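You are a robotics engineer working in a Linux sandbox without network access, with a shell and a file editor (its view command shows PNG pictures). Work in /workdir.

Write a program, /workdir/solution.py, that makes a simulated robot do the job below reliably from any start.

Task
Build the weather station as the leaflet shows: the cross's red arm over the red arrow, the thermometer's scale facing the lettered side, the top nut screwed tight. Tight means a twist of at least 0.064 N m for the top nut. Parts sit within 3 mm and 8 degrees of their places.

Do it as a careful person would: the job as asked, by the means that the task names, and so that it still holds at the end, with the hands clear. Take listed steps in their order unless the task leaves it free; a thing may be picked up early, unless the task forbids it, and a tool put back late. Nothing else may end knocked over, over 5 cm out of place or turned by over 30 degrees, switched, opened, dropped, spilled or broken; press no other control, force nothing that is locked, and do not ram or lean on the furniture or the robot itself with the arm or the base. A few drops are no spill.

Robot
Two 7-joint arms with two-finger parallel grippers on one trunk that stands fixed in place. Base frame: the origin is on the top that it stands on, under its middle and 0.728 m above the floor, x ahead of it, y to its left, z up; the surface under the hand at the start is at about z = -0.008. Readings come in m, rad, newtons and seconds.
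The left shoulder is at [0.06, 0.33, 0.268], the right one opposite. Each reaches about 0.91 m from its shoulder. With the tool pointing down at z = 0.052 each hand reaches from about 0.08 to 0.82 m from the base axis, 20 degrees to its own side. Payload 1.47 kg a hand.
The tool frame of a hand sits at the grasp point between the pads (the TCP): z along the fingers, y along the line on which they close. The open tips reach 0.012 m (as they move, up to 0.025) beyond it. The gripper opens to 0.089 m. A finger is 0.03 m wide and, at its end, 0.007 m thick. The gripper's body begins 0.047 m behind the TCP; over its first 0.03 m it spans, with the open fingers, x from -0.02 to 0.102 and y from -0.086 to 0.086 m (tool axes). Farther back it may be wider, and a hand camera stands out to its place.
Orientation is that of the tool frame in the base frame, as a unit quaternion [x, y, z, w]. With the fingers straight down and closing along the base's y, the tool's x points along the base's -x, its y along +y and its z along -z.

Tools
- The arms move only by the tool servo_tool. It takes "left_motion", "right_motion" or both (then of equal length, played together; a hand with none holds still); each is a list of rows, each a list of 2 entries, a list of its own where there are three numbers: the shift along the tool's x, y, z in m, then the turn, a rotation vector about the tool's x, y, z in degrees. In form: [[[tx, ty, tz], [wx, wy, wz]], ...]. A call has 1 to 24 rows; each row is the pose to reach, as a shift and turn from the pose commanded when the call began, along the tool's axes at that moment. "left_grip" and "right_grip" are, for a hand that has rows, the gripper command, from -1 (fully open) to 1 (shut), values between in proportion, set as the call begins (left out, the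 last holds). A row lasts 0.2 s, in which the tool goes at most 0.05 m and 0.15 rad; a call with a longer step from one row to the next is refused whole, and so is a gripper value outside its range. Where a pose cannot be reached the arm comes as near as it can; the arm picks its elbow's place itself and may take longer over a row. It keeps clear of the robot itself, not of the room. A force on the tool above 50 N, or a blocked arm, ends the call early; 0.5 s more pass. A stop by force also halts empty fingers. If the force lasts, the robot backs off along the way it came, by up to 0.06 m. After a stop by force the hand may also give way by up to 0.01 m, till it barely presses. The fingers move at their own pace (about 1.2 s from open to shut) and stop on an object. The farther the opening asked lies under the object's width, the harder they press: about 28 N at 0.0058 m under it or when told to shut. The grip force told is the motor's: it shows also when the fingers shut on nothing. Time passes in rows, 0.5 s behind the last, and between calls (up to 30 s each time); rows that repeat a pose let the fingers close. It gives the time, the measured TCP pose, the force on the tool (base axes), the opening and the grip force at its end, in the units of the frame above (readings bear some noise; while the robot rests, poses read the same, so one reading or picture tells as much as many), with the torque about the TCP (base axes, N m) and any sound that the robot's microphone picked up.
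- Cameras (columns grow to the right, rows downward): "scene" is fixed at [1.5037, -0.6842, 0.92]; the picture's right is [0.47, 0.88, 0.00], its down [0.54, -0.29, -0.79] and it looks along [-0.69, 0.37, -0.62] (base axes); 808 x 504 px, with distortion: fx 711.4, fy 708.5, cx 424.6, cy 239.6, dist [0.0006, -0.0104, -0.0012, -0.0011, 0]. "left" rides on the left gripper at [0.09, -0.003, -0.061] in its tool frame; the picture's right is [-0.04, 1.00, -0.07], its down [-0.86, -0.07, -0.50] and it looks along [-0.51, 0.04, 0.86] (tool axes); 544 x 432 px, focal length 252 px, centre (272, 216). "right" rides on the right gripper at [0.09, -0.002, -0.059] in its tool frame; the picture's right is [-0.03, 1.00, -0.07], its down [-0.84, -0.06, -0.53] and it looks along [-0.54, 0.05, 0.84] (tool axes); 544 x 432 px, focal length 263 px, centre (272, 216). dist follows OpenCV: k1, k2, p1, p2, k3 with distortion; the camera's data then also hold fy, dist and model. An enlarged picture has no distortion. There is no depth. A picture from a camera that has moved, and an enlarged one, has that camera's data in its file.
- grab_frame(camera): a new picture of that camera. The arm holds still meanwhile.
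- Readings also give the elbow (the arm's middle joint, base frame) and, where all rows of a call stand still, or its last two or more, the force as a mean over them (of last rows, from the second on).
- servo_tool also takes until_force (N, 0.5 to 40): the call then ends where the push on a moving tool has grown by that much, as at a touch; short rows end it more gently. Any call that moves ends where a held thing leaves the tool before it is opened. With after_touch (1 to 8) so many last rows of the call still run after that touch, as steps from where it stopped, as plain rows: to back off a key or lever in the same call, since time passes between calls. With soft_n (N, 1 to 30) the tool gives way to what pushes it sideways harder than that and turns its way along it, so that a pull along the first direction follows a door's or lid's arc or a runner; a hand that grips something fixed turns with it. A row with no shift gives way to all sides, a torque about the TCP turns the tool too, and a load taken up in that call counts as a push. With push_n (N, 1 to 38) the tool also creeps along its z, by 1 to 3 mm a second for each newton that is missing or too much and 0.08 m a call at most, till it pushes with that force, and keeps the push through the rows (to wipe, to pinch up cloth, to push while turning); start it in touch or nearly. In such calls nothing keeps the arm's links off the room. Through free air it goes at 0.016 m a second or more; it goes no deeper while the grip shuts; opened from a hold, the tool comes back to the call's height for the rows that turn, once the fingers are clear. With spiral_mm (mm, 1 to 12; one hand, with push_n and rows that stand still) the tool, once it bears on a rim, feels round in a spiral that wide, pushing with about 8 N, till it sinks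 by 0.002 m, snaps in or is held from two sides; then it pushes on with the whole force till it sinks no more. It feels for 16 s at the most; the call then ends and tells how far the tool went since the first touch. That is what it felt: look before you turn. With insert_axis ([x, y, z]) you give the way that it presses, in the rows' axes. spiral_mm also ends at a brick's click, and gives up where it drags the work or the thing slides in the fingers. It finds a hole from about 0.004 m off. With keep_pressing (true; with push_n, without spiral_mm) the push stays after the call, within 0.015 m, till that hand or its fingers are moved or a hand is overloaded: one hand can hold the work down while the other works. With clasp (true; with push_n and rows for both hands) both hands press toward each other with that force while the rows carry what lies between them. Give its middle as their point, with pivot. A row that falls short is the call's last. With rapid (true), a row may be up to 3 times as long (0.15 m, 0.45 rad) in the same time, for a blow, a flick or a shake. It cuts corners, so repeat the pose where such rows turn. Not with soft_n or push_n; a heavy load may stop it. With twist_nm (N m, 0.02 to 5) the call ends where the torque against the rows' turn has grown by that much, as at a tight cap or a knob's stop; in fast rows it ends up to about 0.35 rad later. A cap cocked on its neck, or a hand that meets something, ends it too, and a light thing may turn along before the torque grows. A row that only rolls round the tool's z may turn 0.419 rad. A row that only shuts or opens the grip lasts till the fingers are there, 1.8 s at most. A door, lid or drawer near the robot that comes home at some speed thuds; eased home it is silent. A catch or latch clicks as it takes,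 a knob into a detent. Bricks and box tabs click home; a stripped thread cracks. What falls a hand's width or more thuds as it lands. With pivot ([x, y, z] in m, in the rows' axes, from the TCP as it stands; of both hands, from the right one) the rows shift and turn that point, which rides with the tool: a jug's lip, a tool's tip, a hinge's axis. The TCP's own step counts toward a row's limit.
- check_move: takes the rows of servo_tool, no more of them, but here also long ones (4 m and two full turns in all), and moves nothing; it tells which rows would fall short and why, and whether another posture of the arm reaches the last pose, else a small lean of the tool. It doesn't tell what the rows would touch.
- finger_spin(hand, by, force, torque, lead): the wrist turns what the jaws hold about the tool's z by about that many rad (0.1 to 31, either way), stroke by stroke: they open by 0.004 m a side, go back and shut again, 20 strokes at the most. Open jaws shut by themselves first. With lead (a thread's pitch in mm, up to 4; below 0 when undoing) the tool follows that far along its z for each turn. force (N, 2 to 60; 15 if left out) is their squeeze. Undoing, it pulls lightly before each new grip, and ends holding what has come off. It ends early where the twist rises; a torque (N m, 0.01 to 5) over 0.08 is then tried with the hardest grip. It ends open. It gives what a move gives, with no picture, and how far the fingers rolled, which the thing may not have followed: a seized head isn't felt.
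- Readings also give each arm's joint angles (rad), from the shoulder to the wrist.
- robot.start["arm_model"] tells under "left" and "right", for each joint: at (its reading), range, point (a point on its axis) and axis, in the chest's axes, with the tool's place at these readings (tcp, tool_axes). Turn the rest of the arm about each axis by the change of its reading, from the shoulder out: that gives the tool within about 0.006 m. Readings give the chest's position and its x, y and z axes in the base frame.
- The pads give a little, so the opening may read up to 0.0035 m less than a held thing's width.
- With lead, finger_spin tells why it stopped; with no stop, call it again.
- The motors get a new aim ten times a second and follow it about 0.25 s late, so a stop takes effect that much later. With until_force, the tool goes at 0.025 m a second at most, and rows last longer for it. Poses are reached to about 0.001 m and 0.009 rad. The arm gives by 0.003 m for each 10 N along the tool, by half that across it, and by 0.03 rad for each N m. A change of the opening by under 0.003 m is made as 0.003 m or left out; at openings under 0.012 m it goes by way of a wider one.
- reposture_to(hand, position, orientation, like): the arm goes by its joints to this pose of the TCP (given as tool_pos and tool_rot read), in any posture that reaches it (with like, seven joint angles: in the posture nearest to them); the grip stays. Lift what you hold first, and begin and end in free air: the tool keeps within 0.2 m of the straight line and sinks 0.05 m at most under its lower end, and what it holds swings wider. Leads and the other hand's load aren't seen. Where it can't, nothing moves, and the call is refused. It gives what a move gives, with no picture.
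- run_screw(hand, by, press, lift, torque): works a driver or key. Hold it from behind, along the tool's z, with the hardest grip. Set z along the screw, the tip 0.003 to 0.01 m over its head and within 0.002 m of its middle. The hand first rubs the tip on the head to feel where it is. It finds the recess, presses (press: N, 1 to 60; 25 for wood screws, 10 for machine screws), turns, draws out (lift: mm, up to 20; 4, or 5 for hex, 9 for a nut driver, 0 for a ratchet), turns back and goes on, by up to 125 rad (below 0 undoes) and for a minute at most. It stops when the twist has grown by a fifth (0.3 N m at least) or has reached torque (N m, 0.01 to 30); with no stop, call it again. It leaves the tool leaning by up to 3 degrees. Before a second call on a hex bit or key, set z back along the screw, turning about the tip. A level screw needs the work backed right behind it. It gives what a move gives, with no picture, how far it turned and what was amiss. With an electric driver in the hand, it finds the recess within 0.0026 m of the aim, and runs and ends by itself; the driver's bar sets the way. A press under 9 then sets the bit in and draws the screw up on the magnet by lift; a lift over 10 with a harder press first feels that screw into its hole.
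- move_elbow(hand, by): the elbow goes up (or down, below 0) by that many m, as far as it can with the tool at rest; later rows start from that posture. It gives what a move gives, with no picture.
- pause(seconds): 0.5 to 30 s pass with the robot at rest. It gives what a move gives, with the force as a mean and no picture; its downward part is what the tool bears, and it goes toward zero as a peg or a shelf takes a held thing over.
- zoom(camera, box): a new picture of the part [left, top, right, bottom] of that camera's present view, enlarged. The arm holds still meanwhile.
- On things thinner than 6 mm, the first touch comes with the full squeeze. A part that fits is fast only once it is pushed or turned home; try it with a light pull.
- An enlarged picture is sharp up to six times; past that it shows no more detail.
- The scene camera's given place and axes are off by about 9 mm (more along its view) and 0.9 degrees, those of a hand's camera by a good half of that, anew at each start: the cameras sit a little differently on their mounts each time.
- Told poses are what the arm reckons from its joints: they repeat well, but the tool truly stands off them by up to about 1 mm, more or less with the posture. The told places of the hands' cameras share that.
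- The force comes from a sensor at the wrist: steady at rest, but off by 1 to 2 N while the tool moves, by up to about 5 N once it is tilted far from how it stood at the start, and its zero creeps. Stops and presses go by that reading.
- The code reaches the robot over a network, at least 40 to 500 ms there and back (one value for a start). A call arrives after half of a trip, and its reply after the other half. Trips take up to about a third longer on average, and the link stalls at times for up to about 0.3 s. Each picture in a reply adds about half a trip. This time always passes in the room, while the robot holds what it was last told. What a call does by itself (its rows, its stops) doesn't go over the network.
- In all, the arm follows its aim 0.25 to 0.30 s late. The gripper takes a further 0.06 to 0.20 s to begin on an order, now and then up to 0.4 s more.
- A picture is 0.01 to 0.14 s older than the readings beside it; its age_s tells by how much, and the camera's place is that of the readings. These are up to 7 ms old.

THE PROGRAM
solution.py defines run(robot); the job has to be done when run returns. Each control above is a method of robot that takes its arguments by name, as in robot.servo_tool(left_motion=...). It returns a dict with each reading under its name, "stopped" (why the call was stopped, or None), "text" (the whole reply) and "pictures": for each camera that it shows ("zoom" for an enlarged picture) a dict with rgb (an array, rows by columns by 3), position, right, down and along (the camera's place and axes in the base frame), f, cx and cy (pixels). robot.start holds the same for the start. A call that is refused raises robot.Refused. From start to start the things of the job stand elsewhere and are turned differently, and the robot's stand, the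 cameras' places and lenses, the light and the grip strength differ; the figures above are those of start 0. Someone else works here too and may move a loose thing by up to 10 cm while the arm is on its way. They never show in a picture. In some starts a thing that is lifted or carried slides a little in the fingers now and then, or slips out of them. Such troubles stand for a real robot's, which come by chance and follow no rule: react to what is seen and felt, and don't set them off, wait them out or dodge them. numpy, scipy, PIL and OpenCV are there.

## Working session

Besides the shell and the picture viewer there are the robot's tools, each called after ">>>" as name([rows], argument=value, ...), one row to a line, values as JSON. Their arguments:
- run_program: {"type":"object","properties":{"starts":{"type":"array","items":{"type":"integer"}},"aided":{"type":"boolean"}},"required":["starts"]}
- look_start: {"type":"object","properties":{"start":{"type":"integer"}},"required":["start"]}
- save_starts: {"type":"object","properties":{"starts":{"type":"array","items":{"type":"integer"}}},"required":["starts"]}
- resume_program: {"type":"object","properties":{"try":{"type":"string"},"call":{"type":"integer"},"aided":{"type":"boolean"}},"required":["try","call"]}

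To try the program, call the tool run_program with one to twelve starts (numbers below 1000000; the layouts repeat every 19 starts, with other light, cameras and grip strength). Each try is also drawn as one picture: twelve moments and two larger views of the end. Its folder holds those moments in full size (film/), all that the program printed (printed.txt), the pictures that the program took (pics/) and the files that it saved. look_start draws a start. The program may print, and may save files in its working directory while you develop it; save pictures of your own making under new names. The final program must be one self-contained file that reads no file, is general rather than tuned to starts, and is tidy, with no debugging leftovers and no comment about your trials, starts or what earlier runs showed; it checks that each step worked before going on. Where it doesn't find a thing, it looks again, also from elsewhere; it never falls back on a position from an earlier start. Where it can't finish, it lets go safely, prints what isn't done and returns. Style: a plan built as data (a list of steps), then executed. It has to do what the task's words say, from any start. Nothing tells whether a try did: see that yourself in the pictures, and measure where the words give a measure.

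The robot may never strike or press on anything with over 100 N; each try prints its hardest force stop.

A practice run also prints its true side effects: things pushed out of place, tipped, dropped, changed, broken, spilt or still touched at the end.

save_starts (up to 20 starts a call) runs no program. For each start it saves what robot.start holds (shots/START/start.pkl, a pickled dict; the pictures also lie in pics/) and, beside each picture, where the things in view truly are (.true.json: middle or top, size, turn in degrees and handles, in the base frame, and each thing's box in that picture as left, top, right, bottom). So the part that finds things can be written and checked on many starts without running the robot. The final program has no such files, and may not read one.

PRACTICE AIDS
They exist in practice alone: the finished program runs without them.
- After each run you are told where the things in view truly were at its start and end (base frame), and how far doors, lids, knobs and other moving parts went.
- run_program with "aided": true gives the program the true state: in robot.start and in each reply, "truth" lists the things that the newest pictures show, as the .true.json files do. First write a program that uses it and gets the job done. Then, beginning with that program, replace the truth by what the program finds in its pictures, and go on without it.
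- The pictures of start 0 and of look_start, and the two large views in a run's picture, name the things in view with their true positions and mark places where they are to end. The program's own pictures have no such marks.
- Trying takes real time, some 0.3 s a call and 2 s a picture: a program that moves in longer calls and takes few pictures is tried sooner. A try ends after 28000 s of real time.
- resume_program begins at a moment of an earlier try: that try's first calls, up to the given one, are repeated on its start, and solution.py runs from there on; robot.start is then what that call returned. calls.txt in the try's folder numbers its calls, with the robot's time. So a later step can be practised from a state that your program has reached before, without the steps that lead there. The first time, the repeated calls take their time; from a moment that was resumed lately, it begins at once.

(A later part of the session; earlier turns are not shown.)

View /workdir/dev/m0.png

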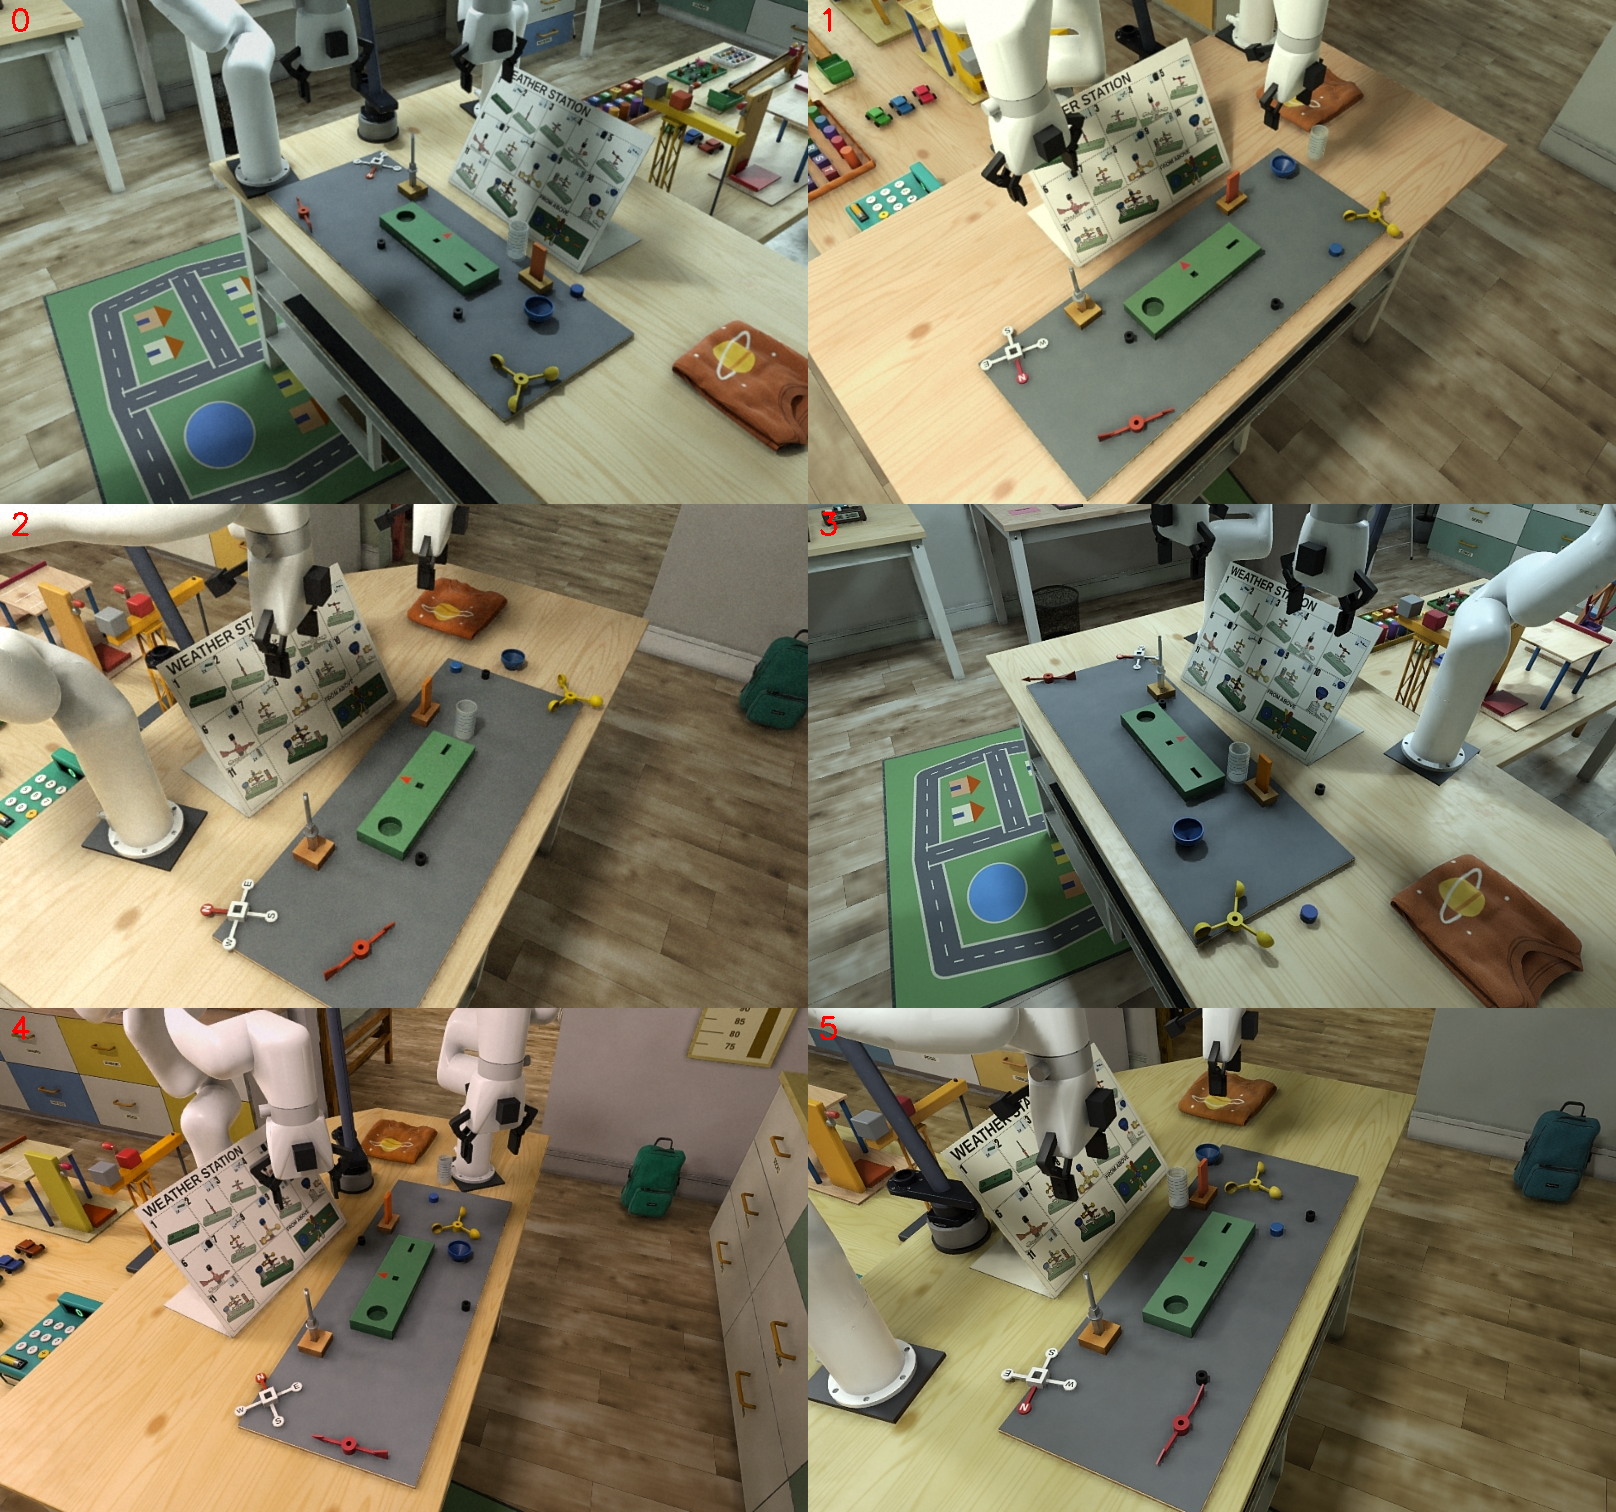

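```bash
cd /workdir; python3 -c "
import pickle,numpy as np,cv2,json
for s in range(19):
    d=pickle.load(open(f'shots/{s}/start.pkl','rb'))
    print(s,d['left_tool_pos'],d['left_tool_rot'],d['right_tool_pos'],d['right_tool_rot'],d['pictures']['scene']['position'],d['pictures']['scene']['f'], d['arm_model']['left']['point'][0],d['chest position'])
    t=json.load(open(f'shots/{s}/pics/000_scene.true.json'))['things']
    for x in t: print('   ',x['name'],x.get('centre'),x.get('size'),x.get('yaw'),x.get('tilt'), '' if 'size' in x else x)
" > dev/all.txt; cat dev/all.txt
```

```text
0 [0.3854, 0.0699, 0.2889] [0.0, 1.0, 0.0, 0.0] [0.3799, -0.264, 0.3422] [0.001, 1.0, 0.0, 0.0] [ 1.5037 -0.6842  0.92  ] 711.4 [0.06, 0.33, 0.0] [0.0, 0.0001, 0.2679]
    mast [0.3, -0.055, 0.08] [0.024, 0.024, 0.15] -178.0 0 
    direction cross [0.16, -0.079, 0.009] [0.122, 0.122, 0.016] -135.0 0 
    spacer [0.447, -0.205, 0.009] [0.018, 0.018, 0.016] 130.0 0 
    wind vane [0.27, -0.307, 0.014] [0.133, 0.024, 0.026] 173.0 0 
    spacer [0.697, -0.17, 0.009] [0.018, 0.018, 0.016] -159.0 0 
    wind cup rotor [0.897, -0.17, 0.015] [0.106, 0.118, 0.028] -44.0 0 
    rain tube [0.599, 0.026, 0.038] [0.04, 0.04, 0.075] 50.0 0 
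    rain funnel [0.769, -0.042, 0.016] [0.055, 0.052, 0.031] 95.0 0 
    thermometer [0.689, 0.009, 0.05] [0.03, 0.008, 0.09] -169.0 0 
    top nut [0.751, 0.063, 0.009] [0.026, 0.026, 0.016] -95.0 0 
    leaflet [0.48, 0.171, 0.125] [0.42, 0.193, 0.265] 9.0 0 
    weather station base [0.512, -0.111, 0.015] [0.28, 0.09, 0.028] 9.0 0 
    grey work board [0.515, -0.131, 0.006] [0.8, 0.32, 0.029] 9.0 0 
1 [0.4577, -0.0683, 0.2266] [0.001, 1.0, 0.0, 0.0] [0.3536, -0.5411, 0.3226] [0.0, 1.0, 0.0, 0.0] [ 0.9474 -0.8377  0.9843] 606.5 [0.06, 0.33, 0.0] [0.0, 0.0001, 0.268]
    mast [0.4, -0.563, 0.081] [0.024, 0.024, 0.15] -100.0 0 
    direction cross [0.376, -0.703, 0.01] [0.122, 0.122, 0.016] -112.0 0 
    spacer [0.501, -0.54, 0.01] [0.018, 0.018, 0.016] 14.0 0 
    wind vane [0.63, -0.64, 0.015] [0.133, 0.024, 0.026] 67.0 0 
    spacer [0.648, -0.301, 0.01] [0.018, 0.018, 0.016] 79.0 0 
    wind cup rotor [0.674, 0.008, 0.016] [0.106, 0.118, 0.028] -10.0 0 
    rain tube [0.452, 0.084, 0.031] [0.04, 0.04, 0.075] -63.0 0 
    rain funnel [0.438, -0.022, 0.018] [0.055, 0.052, 0.031] 75.0 0 
    thermometer [0.418, -0.169, 0.051] [0.03, 0.008, 0.09] -93.0 0 
    top nut [0.654, -0.118, 0.01] [0.026, 0.026, 0.016] -143.0 0 
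    leaflet [0.229, -0.285, 0.126] [0.42, 0.193, 0.265] 85.0 0 
    weather station base [0.499, -0.368, 0.016] [0.28, 0.09, 0.028] 87.0 0 
    grey work board [0.519, -0.369, 0.008] [0.8, 0.32, 0.029] 87.0 0 
    orange t-shirt [0.314, 0.233, 0.004] None None None {'name': 'orange t-shirt', 'centre': [0.314, 0.233, 0.004], 'corners': [[0.417, 0.331, -0.005], [0.226, 0.337, 0.012], [0.222, 0.142, 0.011], [0.399, 0.131, -0.001]], 'top_z': 0.026, 'own_corners': [[0.292, 0.344, 0.007], [0.367, 0.339, 0.001], [0.382, 0.26, 0.002], [0.253, 0.265, 0.004]], 'lies_open': 0.28, 'neck': [0.315, 0.344, 0.002], 'box': [448, 67, 556, 132]}
2 [0.4276, 0.1763, 0.2816] [0.001, 1.0, 0.0, 0.0] [0.3289, -0.2131, 0.3551] [0.0, 1.0, 0.0, 0.0] [ 0.646  -0.8372  0.8465] 609.2 [0.06, 0.33, 0.0] [-0.0, 0.0001, 0.2681]
    mast [0.358, -0.297, 0.083] [0.024, 0.024, 0.15] 160.0 0 
    direction cross [0.289, -0.435, 0.011] [0.122, 0.122, 0.016] 100.0 0 
    spacer [0.531, -0.262, 0.011] [0.018, 0.018, 0.016] -31.0 0 
    wind vane [0.488, -0.44, 0.016] [0.133, 0.024, 0.026] 58.0 0 
    spacer [0.543, 0.25, 0.011] [0.018, 0.018, 0.016] 99.0 0 
    wind cup rotor [0.721, 0.235, 0.017] [0.106, 0.118, 0.028] 117.0 0 
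    rain tube [0.535, 0.056, 0.041] [0.04, 0.04, 0.075] 53.0 0 
    rain funnel [0.591, 0.316, 0.01] [0.055, 0.052, 0.031] 123.0 0 
    thermometer [0.449, 0.087, 0.052] [0.03, 0.008, 0.09] -103.0 0 
    top nut [0.475, 0.256, 0.011] [0.026, 0.026, 0.016] -8.0 0 
    leaflet [0.207, -0.025, 0.127] [0.42, 0.193, 0.265] 68.0 0 
    weather station base [0.492, -0.124, 0.017] [0.28, 0.09, 0.028] 77.0 0 
    grey work board [0.511, -0.128, 0.009] [0.8, 0.32, 0.029] 77.0 0 
    orange t-shirt [0.421, 0.501, 0.005] None None None {'name': 'orange t-shirt', 'centre': [0.421, 0.501, 0.005], 'corners': [[0.539, 0.579, -0.004], [0.353, 0.62, 0.013], [0.314, 0.428, 0.013], [0.486, 0.385, 0.0]], 'top_z': 0.027, 'own_corners': [[0.419, 0.614, 0.008], [0.492, 0.596, 0.002], [0.492, 0.515, 0.004], [0.366, 0.544, 0.005]], 'lies_open': 0.28, 'neck': [0.442, 0.61, 0.004], 'box': [407, 73, 508, 136]}
3 [0.3489, 0.1787, 0.3445] [-0.002, 1.0, 0.001, 0.0] [0.367, -0.1365, 0.3383] [0.001, 1.0, 0.001, 0.001] [1.017  0.624  0.7131] 520.7 [0.06, 0.33, 0.0] [-0.0001, -0.0001, 0.2682]
    mast [0.371, -0.204, 0.086] [0.024, 0.024, 0.15] 178.0 0 
    direction cross [0.312, -0.372, 0.015] [0.122, 0.122, 0.016] -133.0 0 
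    spacer [0.402, -0.161, 0.015] [0.018, 0.018, 0.016] 122.0 0 
    wind vane [0.549, -0.426, 0.02] [0.133, 0.024, 0.026] -34.0 0 
    spacer [0.338, 0.25, 0.006] [0.018, 0.018, 0.016] 129.0 0 
    wind cup rotor [0.685, 0.348, 0.02] [0.106, 0.118, 0.028] -18.0 0 
    rain tube [0.438, 0.121, 0.044] [0.04, 0.04, 0.075] -79.0 0 
    rain funnel [0.618, 0.182, 0.022] [0.055, 0.052, 0.031] -42.0 0 
    thermometer [0.438, 0.185, 0.056] [0.03, 0.008, 0.09] -100.0 0 
    top nut [0.571, 0.414, 0.006] [0.026, 0.026, 0.016] -115.0 0 
    leaflet [0.197, -0.021, 0.13] [0.42, 0.193, 0.265] 88.0 0 
    weather station base [0.494, -0.022, 0.021] [0.28, 0.09, 0.028] 80.0 0 
    grey work board [0.513, -0.025, 0.012] [0.8, 0.32, 0.029] 80.0 0 
4 [0.428, 0.1741, 0.2982] [0.001, 1.0, 0.0, -0.001] [0.4279, -0.176, 0.2765] [0.0, 1.0, 0.0, 0.0] [ 1.192  -0.2583  0.7874] 520.7 [0.06, 0.33, 0.0] [0.0001, 0.0001, 0.2679]
    mast [0.536, -0.214, 0.082] [0.024, 0.024, 0.15] -38.0 0 
    direction cross [0.631, -0.317, 0.011] [0.122, 0.122, 0.016] 100.0 0 
    spacer [0.541, 0.098, 0.011] [0.018, 0.018, 0.016] 59.0 0 
    wind vane [0.765, -0.207, 0.016] [0.133, 0.024, 0.026] -125.0 0 
    spacer [0.267, -0.05, 0.011] [0.018, 0.018, 0.016] 165.0 0 
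    wind cup rotor [0.281, 0.193, 0.017] [0.106, 0.118, 0.028] 147.0 0 
    rain tube [0.074, 0.238, 0.032] [0.04, 0.04, 0.075] -46.0 0 
    rain funnel [0.391, 0.147, 0.019] [0.055, 0.052, 0.031] -80.0 0 
    thermometer [0.226, 0.03, 0.052] [0.03, 0.008, 0.09] -38.0 0 
    top nut [0.16, 0.174, 0.011] [0.026, 0.026, 0.016] 106.0 0 
    leaflet [0.246, -0.281, 0.127] [0.42, 0.193, 0.265] 134.0 0 
    weather station base [0.435, -0.02, 0.017] [0.28, 0.09, 0.028] 142.0 0 
    grey work board [0.447, -0.004, 0.009] [0.8, 0.32, 0.029] 142.0 0 
5 [0.4556, 0.2785, 0.2466] [-0.001, 1.0, -0.001, 0.001] [0.3698, -0.1272, 0.3035] [-0.002, 1.0, -0.001, -0.001] [ 0.7416 -0.7171  0.7761] 620.4 [0.06, 0.33, 0.0] [-0.0001, -0.0, 0.268]
    mast [0.371, -0.174, 0.079] [0.024, 0.024, 0.15] 75.0 0 
    direction cross [0.313, -0.274, 0.008] [0.122, 0.122, 0.016] -176.0 0 
    spacer [0.553, -0.207, 0.008] [0.018, 0.018, 0.016] -16.0 0 
    wind vane [0.549, -0.294, 0.013] [0.133, 0.024, 0.026] -102.0 0 
    spacer [0.645, 0.215, 0.008] [0.018, 0.018, 0.016] 179.0 0 
    wind cup rotor [0.505, 0.276, 0.013] [0.106, 0.118, 0.028] -146.0 0 
    rain tube [0.379, 0.197, 0.037] [0.04, 0.04, 0.075] 44.0 0 
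    rain funnel [0.394, 0.349, 0.015] [0.055, 0.052, 0.031] 145.0 0 
    thermometer [0.425, 0.218, 0.049] [0.03, 0.008, 0.09] -98.0 0 
    top nut [0.59, 0.159, 0.008] [0.026, 0.026, 0.016] -124.0 0 
    weather station base [0.488, 0.012, 0.014] [0.28, 0.09, 0.028] 82.0 0 
    leaflet [0.192, 0.115, 0.123] [0.42, 0.193, 0.265] 81.0 0 
    grey work board [0.508, 0.009, 0.005] [0.8, 0.32, 0.029] 82.0 0 
    orange t-shirt [0.359, 0.627, 0.001] None None None {'name': 'orange t-shirt', 'centre': [0.359, 0.627, 0.001], 'corners': [[0.469, 0.716, -0.008], [0.28, 0.739, 0.01], [0.259, 0.545, 0.009], [0.434, 0.518, -0.004]], 'top_z': 0.024, 'own_corners': [[0.346, 0.74, 0.004], [0.421, 0.728, -0.002], [0.428, 0.647, 0.0], [0.3, 0.665, 0.001]], 'lies_open': 0.28, 'neck': [0.369, 0.738, 0.0], 'box': [370, 62, 469, 118]}
6 [0.4964, 0.2649, 0.3003] [0.0, 1.0, 0.0, 0.001] [0.451, -0.104, 0.2781] [0.0, 1.0, 0.0, 0.0] [ 0.9253 -0.7417  0.7634] 653.9 [0.06, 0.33, 0.0] [-0.0001, -0.0, 0.2679]
    mast [0.346, -0.197, 0.086] [0.024, 0.024, 0.15] 173.0 0 
    direction cross [0.363, -0.377, 0.015] [0.122, 0.122, 0.016] 141.0 0 
    spacer [0.602, -0.18, 0.015] [0.018, 0.018, 0.016] -40.0 0 
    wind vane [0.495, -0.409, 0.02] [0.133, 0.024, 0.026] 168.0 0 
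    spacer [0.475, 0.175, 0.015] [0.018, 0.018, 0.016] 22.0 0 
    wind cup rotor [0.621, 0.134, 0.021] [0.106, 0.118, 0.028] -50.0 0 
    rain tube [0.446, 0.3, 0.044] [0.04, 0.04, 0.075] -52.0 0 
    rain funnel [0.586, 0.417, 0.013] [0.055, 0.052, 0.031] 172.0 0 
    thermometer [0.443, 0.186, 0.056] [0.03, 0.008, 0.09] -104.0 0 
    top nut [0.686, 0.222, 0.015] [0.026, 0.026, 0.016] -160.0 0 
    weather station base [0.482, -0.025, 0.021] [0.28, 0.09, 0.028] 76.0 0 
    grey work board [0.502, -0.03, 0.012] [0.8, 0.32, 0.029] 76.0 0 
    leaflet [0.181, 0.038, 0.13] [0.42, 0.193, 0.265] 73.0 0 
7 [0.4843, 0.3095, 0.2963] [0.0, 1.0, 0.0, 0.001] [0.4525, -0.0967, 0.2767] [0.0, 1.0, 0.0, 0.0] [0.8175 0.5395 0.904 ] 532.8 [0.06, 0.33, 0.0] [-0.0001, 0.0002, 0.268]
    mast [0.389, -0.18, 0.087] [0.024, 0.024, 0.15] 170.0 0 
    direction cross [0.449, -0.312, 0.016] [0.122, 0.122, 0.016] 111.0 0 
    spacer [0.566, 0.011, 0.016] [0.018, 0.018, 0.016] 162.0 0 
    wind vane [0.594, -0.37, 0.021] [0.133, 0.024, 0.026] 178.0 0 
    spacer [0.367, 0.315, 0.007] [0.018, 0.018, 0.016] 33.0 0 
    wind cup rotor [0.605, 0.378, 0.022] [0.106, 0.118, 0.028] 117.0 0 
    rain tube [0.393, 0.126, 0.045] [0.04, 0.04, 0.075] -154.0 0 
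    rain funnel [0.452, 0.396, 0.023] [0.055, 0.052, 0.031] 176.0 0 
    thermometer [0.429, 0.213, 0.057] [0.03, 0.008, 0.09] -96.0 0 
    top nut [0.314, 0.304, 0.007] [0.026, 0.026, 0.016] -32.0 0 
    weather station base [0.499, 0.01, 0.022] [0.28, 0.09, 0.028] 84.0 0 
    grey work board [0.518, 0.008, 0.013] [0.8, 0.32, 0.029] 84.0 0 
    leaflet [0.216, -0.012, 0.131] [0.42, 0.193, 0.265] 85.0 0 
    orange t-shirt [0.348, 0.62, 0.01] None None None {'name': 'orange t-shirt', 'centre': [0.348, 0.62, 0.01], 'corners': [[0.455, 0.712, 0.0], [0.265, 0.729, 0.018], [0.251, 0.534, 0.017], [0.427, 0.513, 0.004]], 'top_z': 0.032, 'own_corners': [[0.331, 0.732, 0.012], [0.406, 0.723, 0.006], [0.417, 0.643, 0.008], [0.288, 0.655, 0.01]], 'lies_open': 0.28, 'neck': [0.354, 0.731, 0.008], 'box': [604, 362, 776, 518]}
8 [0.416, 0.2031, 0.3158] [0.0, 1.0, 0.0, 0.0] [0.4315, -0.1696, 0.2649] [0.001, 1.0, 0.0, 0.001] [1.0117 0.6294 0.837 ] 591.7 [0.06, 0.33, 0.0] [0.0, 0.0001, 0.2681]
    mast [0.417, -0.194, 0.087] [0.024, 0.024, 0.15] 77.0 0 
    direction cross [0.421, -0.365, 0.016] [0.122, 0.122, 0.016] -61.0 0 
    spacer [0.653, -0.07, 0.016] [0.018, 0.018, 0.016] -72.0 0 
    wind vane [0.624, -0.401, 0.021] [0.133, 0.024, 0.026] -48.0 0 
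    spacer [0.415, 0.092, 0.016] [0.018, 0.018, 0.016] -132.0 0 
    wind cup rotor [0.577, 0.409, 0.017] [0.106, 0.118, 0.028] -82.0 7 
    rain tube [0.637, 0.074, 0.046] [0.04, 0.04, 0.075] -58.0 0 
    rain funnel [0.355, 0.312, 0.015] [0.055, 0.052, 0.031] -78.0 0 
    thermometer [0.454, 0.199, 0.057] [0.03, 0.008, 0.09] -95.0 0 
    top nut [0.492, 0.269, 0.016] [0.026, 0.026, 0.016] -47.0 0 
    leaflet [0.259, 0.019, 0.132] [0.42, 0.193, 0.265] 84.0 0 
    weather station base [0.525, -0.004, 0.022] [0.28, 0.09, 0.028] 85.0 0 
    grey work board [0.545, -0.006, 0.014] [0.8, 0.32, 0.029] 85.0 0 
9 [0.4604, -0.0419, 0.2241] [0.0, 1.0, -0.001, 0.0] [0.3942, -0.505, 0.3037] [0.0, 1.0, 0.0, 0.0] [ 1.0307 -0.9604  1.2112] 668.2 [0.06, 0.33, 0.0] [0.0, 0.0, 0.2679]
    mast [0.416, -0.548, 0.079] [0.024, 0.024, 0.15] 7.0 0 
    direction cross [0.448, -0.675, 0.007] [0.122, 0.122, 0.016] -149.0 0 
    spacer [0.618, -0.438, 0.007] [0.018, 0.018, 0.016] -24.0 0 
    wind vane [0.651, -0.74, 0.012] [0.133, 0.024, 0.026] -143.0 0 
    spacer [0.551, 0.095, -0.002] [0.018, 0.018, 0.016] -109.0 0 
    wind cup rotor [0.667, 0.01, 0.013] [0.106, 0.118, 0.028] -10.0 0 
    rain tube [0.6, -0.201, 0.037] [0.04, 0.04, 0.075] -56.0 0 
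    rain funnel [0.571, -0.065, 0.015] [0.055, 0.052, 0.031] -12.0 0 
    thermometer [0.42, -0.153, 0.048] [0.03, 0.008, 0.09] -91.0 0 
    top nut [0.303, -0.079, -0.002] [0.026, 0.026, 0.016] 12.0 0 
    leaflet [0.25, -0.326, 0.123] [0.42, 0.193, 0.265] 89.0 0 
    weather station base [0.508, -0.349, 0.013] [0.28, 0.09, 0.028] 89.0 0 
    grey work board [0.528, -0.349, 0.005] [0.8, 0.32, 0.029] 89.0 0 
    orange t-shirt [0.301, 0.245, 0.001] None None None {'name': 'orange t-shirt', 'centre': [0.301, 0.245, 0.001], 'corners': [[0.399, 0.347, -0.008], [0.208, 0.345, 0.009], [0.212, 0.15, 0.009], [0.389, 0.146, -0.004]], 'top_z': 0.023, 'own_corners': [[0.274, 0.355, 0.004], [0.349, 0.353, -0.002], [0.367, 0.274, 0.0], [0.238, 0.274, 0.001]], 'lies_open': 0.28, 'neck': [0.297, 0.356, 0.0], 'box': [396, 60, 495, 120]}
10 [0.4624, -0.0169, 0.3391] [-0.001, 1.0, 0.0, 0.0] [0.2364, -0.6896, 0.316] [0.0, 1.0, 0.0, 0.0] [ 1.1952 -0.7314  0.7963] 579.4 [0.06, 0.33, 0.0] [-0.0001, -0.0, 0.2681]
    mast [0.52, -0.53, 0.079] [0.024, 0.024, 0.15] 105.0 0 
    direction cross [0.6, -0.686, 0.008] [0.122, 0.122, 0.016] 12.0 0 
    spacer [0.721, -0.247, 0.008] [0.018, 0.018, 0.016] 0.0 0 
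    wind vane [0.766, -0.589, 0.013] [0.133, 0.024, 0.026] 123.0 0 
    spacer [0.689, -0.056, 0.008] [0.018, 0.018, 0.016] 52.0 0 
    wind cup rotor [0.591, 0.102, 0.014] [0.106, 0.118, 0.028] 104.0 0 
    rain tube [0.41, 0.002, 0.037] [0.04, 0.04, 0.075] -71.0 0 
    rain funnel [0.449, 0.122, 0.006] [0.055, 0.052, 0.031] 47.0 0 
    thermometer [0.452, -0.14, 0.049] [0.03, 0.008, 0.09] -80.0 0 
    top nut [0.418, -0.166, 0.008] [0.026, 0.026, 0.016] 128.0 0 
    leaflet [0.291, -0.387, 0.124] [0.42, 0.193, 0.265] 108.0 0 
11 [0.3813, 0.2627, 0.3327] [-0.001, 1.0, 0.001, 0.001] [0.6652, -0.3296, 0.2162] [0.0, 1.0, 0.0, 0.0] [1.2362 0.4154 0.7275] 589.0 [0.06, 0.33, 0.0] [-0.0001, 0.0, 0.268]
    mast [0.289, -0.059, 0.079] [0.024, 0.024, 0.15] -125.0 0 
    direction cross [0.221, -0.188, 0.008] [0.122, 0.122, 0.016] 102.0 0 
    spacer [0.467, -0.22, 0.008] [0.018, 0.018, 0.016] -46.0 0 
    wind vane [0.377, -0.286, 0.013] [0.133, 0.024, 0.026] -106.0 0 
    spacer [0.538, 0.356, -0.001] [0.018, 0.018, 0.016] -62.0 0 
    wind cup rotor [0.646, 0.017, 0.013] [0.106, 0.118, 0.028] 145.0 0 
    rain tube [0.776, 0.237, 0.037] [0.04, 0.04, 0.075] -73.0 0 
    rain funnel [0.652, 0.487, 0.006] [0.055, 0.052, 0.031] -57.0 0 
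    thermometer [0.554, 0.234, 0.049] [0.03, 0.008, 0.09] -132.0 0 
    top nut [0.5, 0.212, 0.008] [0.026, 0.026, 0.016] 18.0 0 
    leaflet [0.248, 0.239, 0.123] [0.42, 0.193, 0.265] 65.0 0 
    weather station base [0.49, 0.029, 0.014] [0.28, 0.09, 0.028] 48.0 0 
    grey work board [0.504, 0.015, 0.005] [0.8, 0.32, 0.029] 48.0 0 
12 [0.4623, -0.0241, 0.3485] [0.0, 1.0, 0.0, 0.0] [0.3674, -0.5183, 0.2818] [0.0, 1.0, 0.0, 0.0] [0.9099 0.1594 0.9085] 561.8 [0.06, 0.33, 0.0] [0.0, -0.0001, 0.268]
    mast [0.451, -0.605, 0.079] [0.024, 0.024, 0.15] -88.0 0 
    direction cross [0.42, -0.7, 0.008] [0.122, 0.122, 0.016] 102.0 0 
    spacer [0.619, -0.476, 0.008] [0.018, 0.018, 0.016] 13.0 0 
    wind vane [0.705, -0.723, 0.013] [0.133, 0.024, 0.026] 73.0 0 
    spacer [0.408, -0.142, 0.008] [0.018, 0.018, 0.016] 109.0 0 
    wind cup rotor [0.602, -0.057, 0.014] [0.106, 0.118, 0.028] -168.0 0 
    rain tube [0.471, 0.047, 0.028] [0.04, 0.04, 0.075] -3.0 0 
    rain funnel [0.678, -0.182, 0.015] [0.055, 0.052, 0.031] -126.0 0 
    thermometer [0.436, -0.21, 0.049] [0.03, 0.008, 0.09] -88.0 0 
    top nut [0.498, -0.118, 0.008] [0.026, 0.026, 0.016] -83.0 0 
    leaflet [0.24, -0.31, 0.123] [0.42, 0.193, 0.265] 85.0 0 
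    weather station base [0.533, -0.402, 0.014] [0.28, 0.09, 0.028] 92.0 0 
    grey work board [0.553, -0.401, 0.005] [0.8, 0.32, 0.029] 92.0 0 
    orange t-shirt [0.298, 0.181, 0.002] None None None {'name': 'orange t-shirt', 'centre': [0.298, 0.181, 0.002], 'corners': [[0.392, 0.288, -0.008], [0.201, 0.277, 0.01], [0.215, 0.082, 0.009], [0.392, 0.087, -0.004]], 'top_z': 0.024, 'own_corners': [[0.267, 0.29, 0.004], [0.342, 0.291, -0.002], [0.364, 0.213, 0.0], [0.234, 0.208, 0.002]], 'lies_open': 0.28, 'neck': [0.29, 0.292, 0.0], 'box': [631, 340, 800, 503]}
13 [0.4034, 0.227, 0.2814] [-0.001, 1.0, 0.0, 0.0] [0.3786, -0.1009, 0.3205] [0.0, 1.0, 0.0, 0.0] [ 0.9846 -0.6342  0.7007] 683.0 [0.06, 0.33, 0.0] [-0.0, -0.0002, 0.2679]
    mast [0.432, -0.215, 0.086] [0.024, 0.024, 0.15] -87.0 0 
    direction cross [0.545, -0.352, 0.015] [0.122, 0.122, 0.016] -87.0 0 
    spacer [0.661, -0.169, 0.015] [0.018, 0.018, 0.016] 125.0 0 
    wind vane [0.694, -0.254, 0.02] [0.133, 0.024, 0.026] -10.0 0 
    spacer [0.375, 0.348, 0.015] [0.018, 0.018, 0.016] 120.0 0 
    wind cup rotor [0.532, 0.413, 0.016] [0.106, 0.118, 0.028] -63.0 7 
    rain tube [0.384, 0.289, 0.045] [0.04, 0.04, 0.075] -173.0 0 
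    rain funnel [0.638, 0.213, 0.023] [0.055, 0.052, 0.031] 104.0 0 
    thermometer [0.411, 0.179, 0.056] [0.03, 0.008, 0.09] -87.0 0 
    top nut [0.538, 0.224, 0.015] [0.026, 0.026, 0.016] -28.0 0 
    leaflet [0.202, -0.001, 0.131] [0.42, 0.193, 0.265] 104.0 0 
    weather station base [0.511, -0.011, 0.021] [0.28, 0.09, 0.028] 93.0 0 
    grey work board [0.531, -0.01, 0.013] [0.8, 0.32, 0.029] 93.0 0 
14 [0.4604, -0.0442, 0.2261] [0.001, 1.0, 0.0, 0.0] [0.4717, -0.434, 0.28] [0.0, 1.0, 0.0, 0.0] [1.0631 0.3683 0.7244] 605.1 [0.06, 0.33, 0.0] [0.0002, -0.0001, 0.268]
    mast [0.482, -0.519, 0.08] [0.024, 0.024, 0.15] -167.0 0 
    direction cross [0.512, -0.652, 0.009] [0.122, 0.122, 0.016] 90.0 0 
    spacer [0.64, -0.408, 0.009] [0.018, 0.018, 0.016] -32.0 0 
    wind vane [0.753, -0.598, 0.014] [0.133, 0.024, 0.026] -118.0 0 
    spacer [0.562, 0.013, 0.009] [0.018, 0.018, 0.016] 37.0 0 
    wind cup rotor [0.402, 0.004, 0.015] [0.106, 0.118, 0.028] 89.0 0 
    rain tube [0.665, -0.173, 0.039] [0.04, 0.04, 0.075] 111.0 0 
    rain funnel [0.582, 0.089, 0.017] [0.055, 0.052, 0.031] 54.0 0 
    thermometer [0.445, -0.126, 0.05] [0.03, 0.008, 0.09] -85.0 0 
    top nut [0.518, -0.113, 0.009] [0.026, 0.026, 0.016] -39.0 0 
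    leaflet [0.278, -0.393, 0.125] [0.42, 0.193, 0.265] 98.0 0 
    weather station base [0.553, -0.312, 0.015] [0.28, 0.09, 0.028] 95.0 0 
    grey work board [0.573, -0.31, 0.007] [0.8, 0.32, 0.029] 95.0 0 
    orange t-shirt [0.285, 0.257, 0.003] None None None {'name': 'orange t-shirt', 'centre': [0.285, 0.257, 0.003], 'corners': [[0.372, 0.369, -0.006], [0.183, 0.348, 0.011], [0.207, 0.154, 0.01], [0.383, 0.168, -0.002]], 'top_z': 0.025, 'own_corners': [[0.247, 0.364, 0.006], [0.322, 0.37, 0.0], [0.348, 0.293, 0.001], [0.219, 0.28, 0.003]], 'lies_open': 0.28, 'neck': [0.27, 0.367, 0.001], 'box': [702, 341, 815, 487]}
15 [0.3586, 0.2921, 0.3381] [0.002, 1.0, 0.001, 0.002] [0.6655, -0.3299, 0.2162] [0.0, 1.0, 0.0, 0.0] [1.2807 0.3414 0.7497] 670.2 [0.06, 0.33, 0.0] [0.0001, -0.0, 0.2679]
    mast [0.344, -0.166, 0.084] [0.024, 0.024, 0.15] 75.0 0 
    direction cross [0.321, -0.348, 0.013] [0.122, 0.122, 0.016] -88.0 0 
    spacer [0.624, -0.101, 0.013] [0.018, 0.018, 0.016] 69.0 0 
    wind vane [0.538, -0.33, 0.018] [0.133, 0.024, 0.026] 16.0 0 
    spacer [0.527, 0.282, 0.013] [0.018, 0.018, 0.016] 61.0 0 
    wind cup rotor [0.633, 0.281, 0.019] [0.106, 0.118, 0.028] -24.0 0 
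    rain tube [0.389, 0.459, 0.033] [0.04, 0.04, 0.075] 142.0 0 
    rain funnel [0.645, 0.119, 0.02] [0.055, 0.052, 0.031] -93.0 0 
    thermometer [0.442, 0.216, 0.054] [0.03, 0.008, 0.09] -104.0 0 
    top nut [0.546, 0.374, 0.013] [0.026, 0.026, 0.016] 83.0 0 
    leaflet [0.221, 0.136, 0.129] [0.42, 0.193, 0.265] 73.0 0 
    grey work board [0.5, 0.0, 0.01] [0.8, 0.32, 0.029] 76.0 0 
    weather station base [0.481, 0.005, 0.019] [0.28, 0.09, 0.028] 76.0 0 
16 [0.459, 0.2733, 0.258] [0.0, 1.0, 0.0, 0.0] [0.3852, -0.0716, 0.2958] [0.001, 1.0, 0.0, 0.0] [ 0.862  -0.6882  0.704 ] 538.1 [0.06, 0.33, 0.0] [-0.0001, -0.0002, 0.2681]
    mast [0.422, -0.208, 0.079] [0.024, 0.024, 0.15] -89.0 0 
    direction cross [0.449, -0.351, 0.008] [0.122, 0.122, 0.016] 47.0 0 
    spacer [0.507, -0.192, 0.008] [0.018, 0.018, 0.016] -74.0 0 
    wind vane [0.662, -0.316, 0.013] [0.133, 0.024, 0.026] 71.0 0 
    spacer [0.46, 0.221, 0.008] [0.018, 0.018, 0.016] 68.0 0 
    wind cup rotor [0.609, 0.334, 0.013] [0.106, 0.118, 0.028] 109.0 0 
    rain tube [0.365, 0.353, 0.037] [0.04, 0.04, 0.075] -106.0 0 
    rain funnel [0.289, 0.248, 0.006] [0.055, 0.052, 0.031] -102.0 0 
    thermometer [0.415, 0.187, 0.049] [0.03, 0.008, 0.09] -89.0 0 
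    top nut [0.601, 0.137, 0.008] [0.026, 0.026, 0.016] -31.0 0 
    leaflet [0.211, -0.072, 0.123] [0.42, 0.193, 0.265] 93.0 0 
    weather station base [0.508, -0.006, 0.014] [0.28, 0.09, 0.028] 91.0 0 
    grey work board [0.528, -0.006, 0.005] [0.8, 0.32, 0.029] 91.0 0 
    orange t-shirt [0.286, 0.582, 0.001] None None None {'name': 'orange t-shirt', 'centre': [0.286, 0.582, 0.001], 'corners': [[0.382, 0.686, -0.008], [0.191, 0.68, 0.01], [0.2, 0.485, 0.009], [0.377, 0.486, -0.004]], 'top_z': 0.024, 'own_corners': [[0.256, 0.691, 0.004], [0.332, 0.691, -0.002], [0.352, 0.613, 0.0], [0.222, 0.61, 0.001]], 'lies_open': 0.28, 'neck': [0.279, 0.693, 0.0], 'box': [409, 107, 498, 156]}
17 [0.3883, -0.0512, 0.2903] [0.0, 1.0, 0.0, 0.0] [0.3978, -0.5051, 0.2841] [0.0, 1.0, 0.0, 0.0] [ 1.1192 -0.8811  0.7421] 697.4 [0.06, 0.33, 0.0] [0.0, 0.0001, 0.2681]
    mast [0.421, -0.513, 0.079] [0.024, 0.024, 0.15] 3.0 0 
    direction cross [0.444, -0.674, 0.008] [0.122, 0.122, 0.016] 149.0 0 
    spacer [0.597, -0.313, 0.008] [0.018, 0.018, 0.016] 85.0 0 
    wind vane [0.636, -0.55, 0.013] [0.133, 0.024, 0.026] -31.0 0 
    spacer [0.376, -0.19, 0.008] [0.018, 0.018, 0.016] 51.0 0 
    wind cup rotor [0.631, -0.009, 0.014] [0.106, 0.118, 0.028] -24.0 0 
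    rain tube [0.448, -0.059, 0.037] [0.04, 0.04, 0.075] 148.0 0 
    rain funnel [0.631, -0.194, 0.015] [0.055, 0.052, 0.031] -92.0 0 
    thermometer [0.407, -0.118, 0.049] [0.03, 0.008, 0.09] -88.0 0 
    top nut [0.395, -0.263, 0.008] [0.026, 0.026, 0.016] 95.0 0 
    leaflet [0.22, -0.255, 0.123] [0.42, 0.193, 0.265] 92.0 0 
    weather station base [0.504, -0.31, 0.014] [0.28, 0.09, 0.028] 92.0 0 
    grey work board [0.524, -0.309, 0.005] [0.8, 0.32, 0.029] 92.0 0 
18 [0.3814, 0.2625, 0.2926] [0.0, 1.0, 0.0, 0.0] [0.4412, -0.141, 0.2922] [0.001, 1.0, 0.001, 0.0] [1.0732 0.5655 0.8266] 697.4 [0.06, 0.33, 0.0] [-0.0, 0.0001, 0.2679]
    mast [0.426, -0.236, 0.08] [0.024, 0.024, 0.15] -172.0 0 
    direction cross [0.427, -0.381, 0.009] [0.122, 0.122, 0.016] -87.0 0 
    spacer [0.687, -0.008, 0.009] [0.018, 0.018, 0.016] -69.0 0 
    wind vane [0.639, -0.311, 0.014] [0.133, 0.024, 0.026] 151.0 0 
    spacer [0.471, 0.177, 0.009] [0.018, 0.018, 0.016] -161.0 0 
    wind cup rotor [0.612, 0.257, 0.015] [0.106, 0.118, 0.028] -169.0 0 
    rain tube [0.472, 0.317, 0.038] [0.04, 0.04, 0.075] -3.0 0 
    rain funnel [0.351, 0.332, 0.013] [0.055, 0.052, 0.031] -126.0 58 
    thermometer [0.426, 0.159, 0.05] [0.03, 0.008, 0.09] -90.0 0 
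    top nut [0.451, 0.417, 0.0] [0.026, 0.026, 0.016] 88.0 0 
    weather station base [0.516, -0.036, 0.015] [0.28, 0.09, 0.028] 90.0 0 
    grey work board [0.536, -0.037, 0.006] [0.8, 0.32, 0.029] 90.0 0 
    leaflet [0.221, 0.026, 0.125] [0.42, 0.193, 0.265] 94.0 0 
    orange t-shirt [0.304, 0.555, 0.003] None None None {'name': 'orange t-shirt', 'centre': [0.304, 0.555, 0.003], 'corners': [[0.402, 0.658, -0.006], [0.211, 0.655, 0.011], [0.217, 0.46, 0.01], [0.394, 0.458, -0.003]], 'top_z': 0.025, 'own_corners': [[0.277, 0.665, 0.005], [0.352, 0.664, 0.0], [0.371, 0.585, 0.001], [0.241, 0.585, 0.003]], 'lies_open': 0.28, 'neck': [0.3, 0.667, 0.001], 'box': [702, 316, 828, 483]}
```

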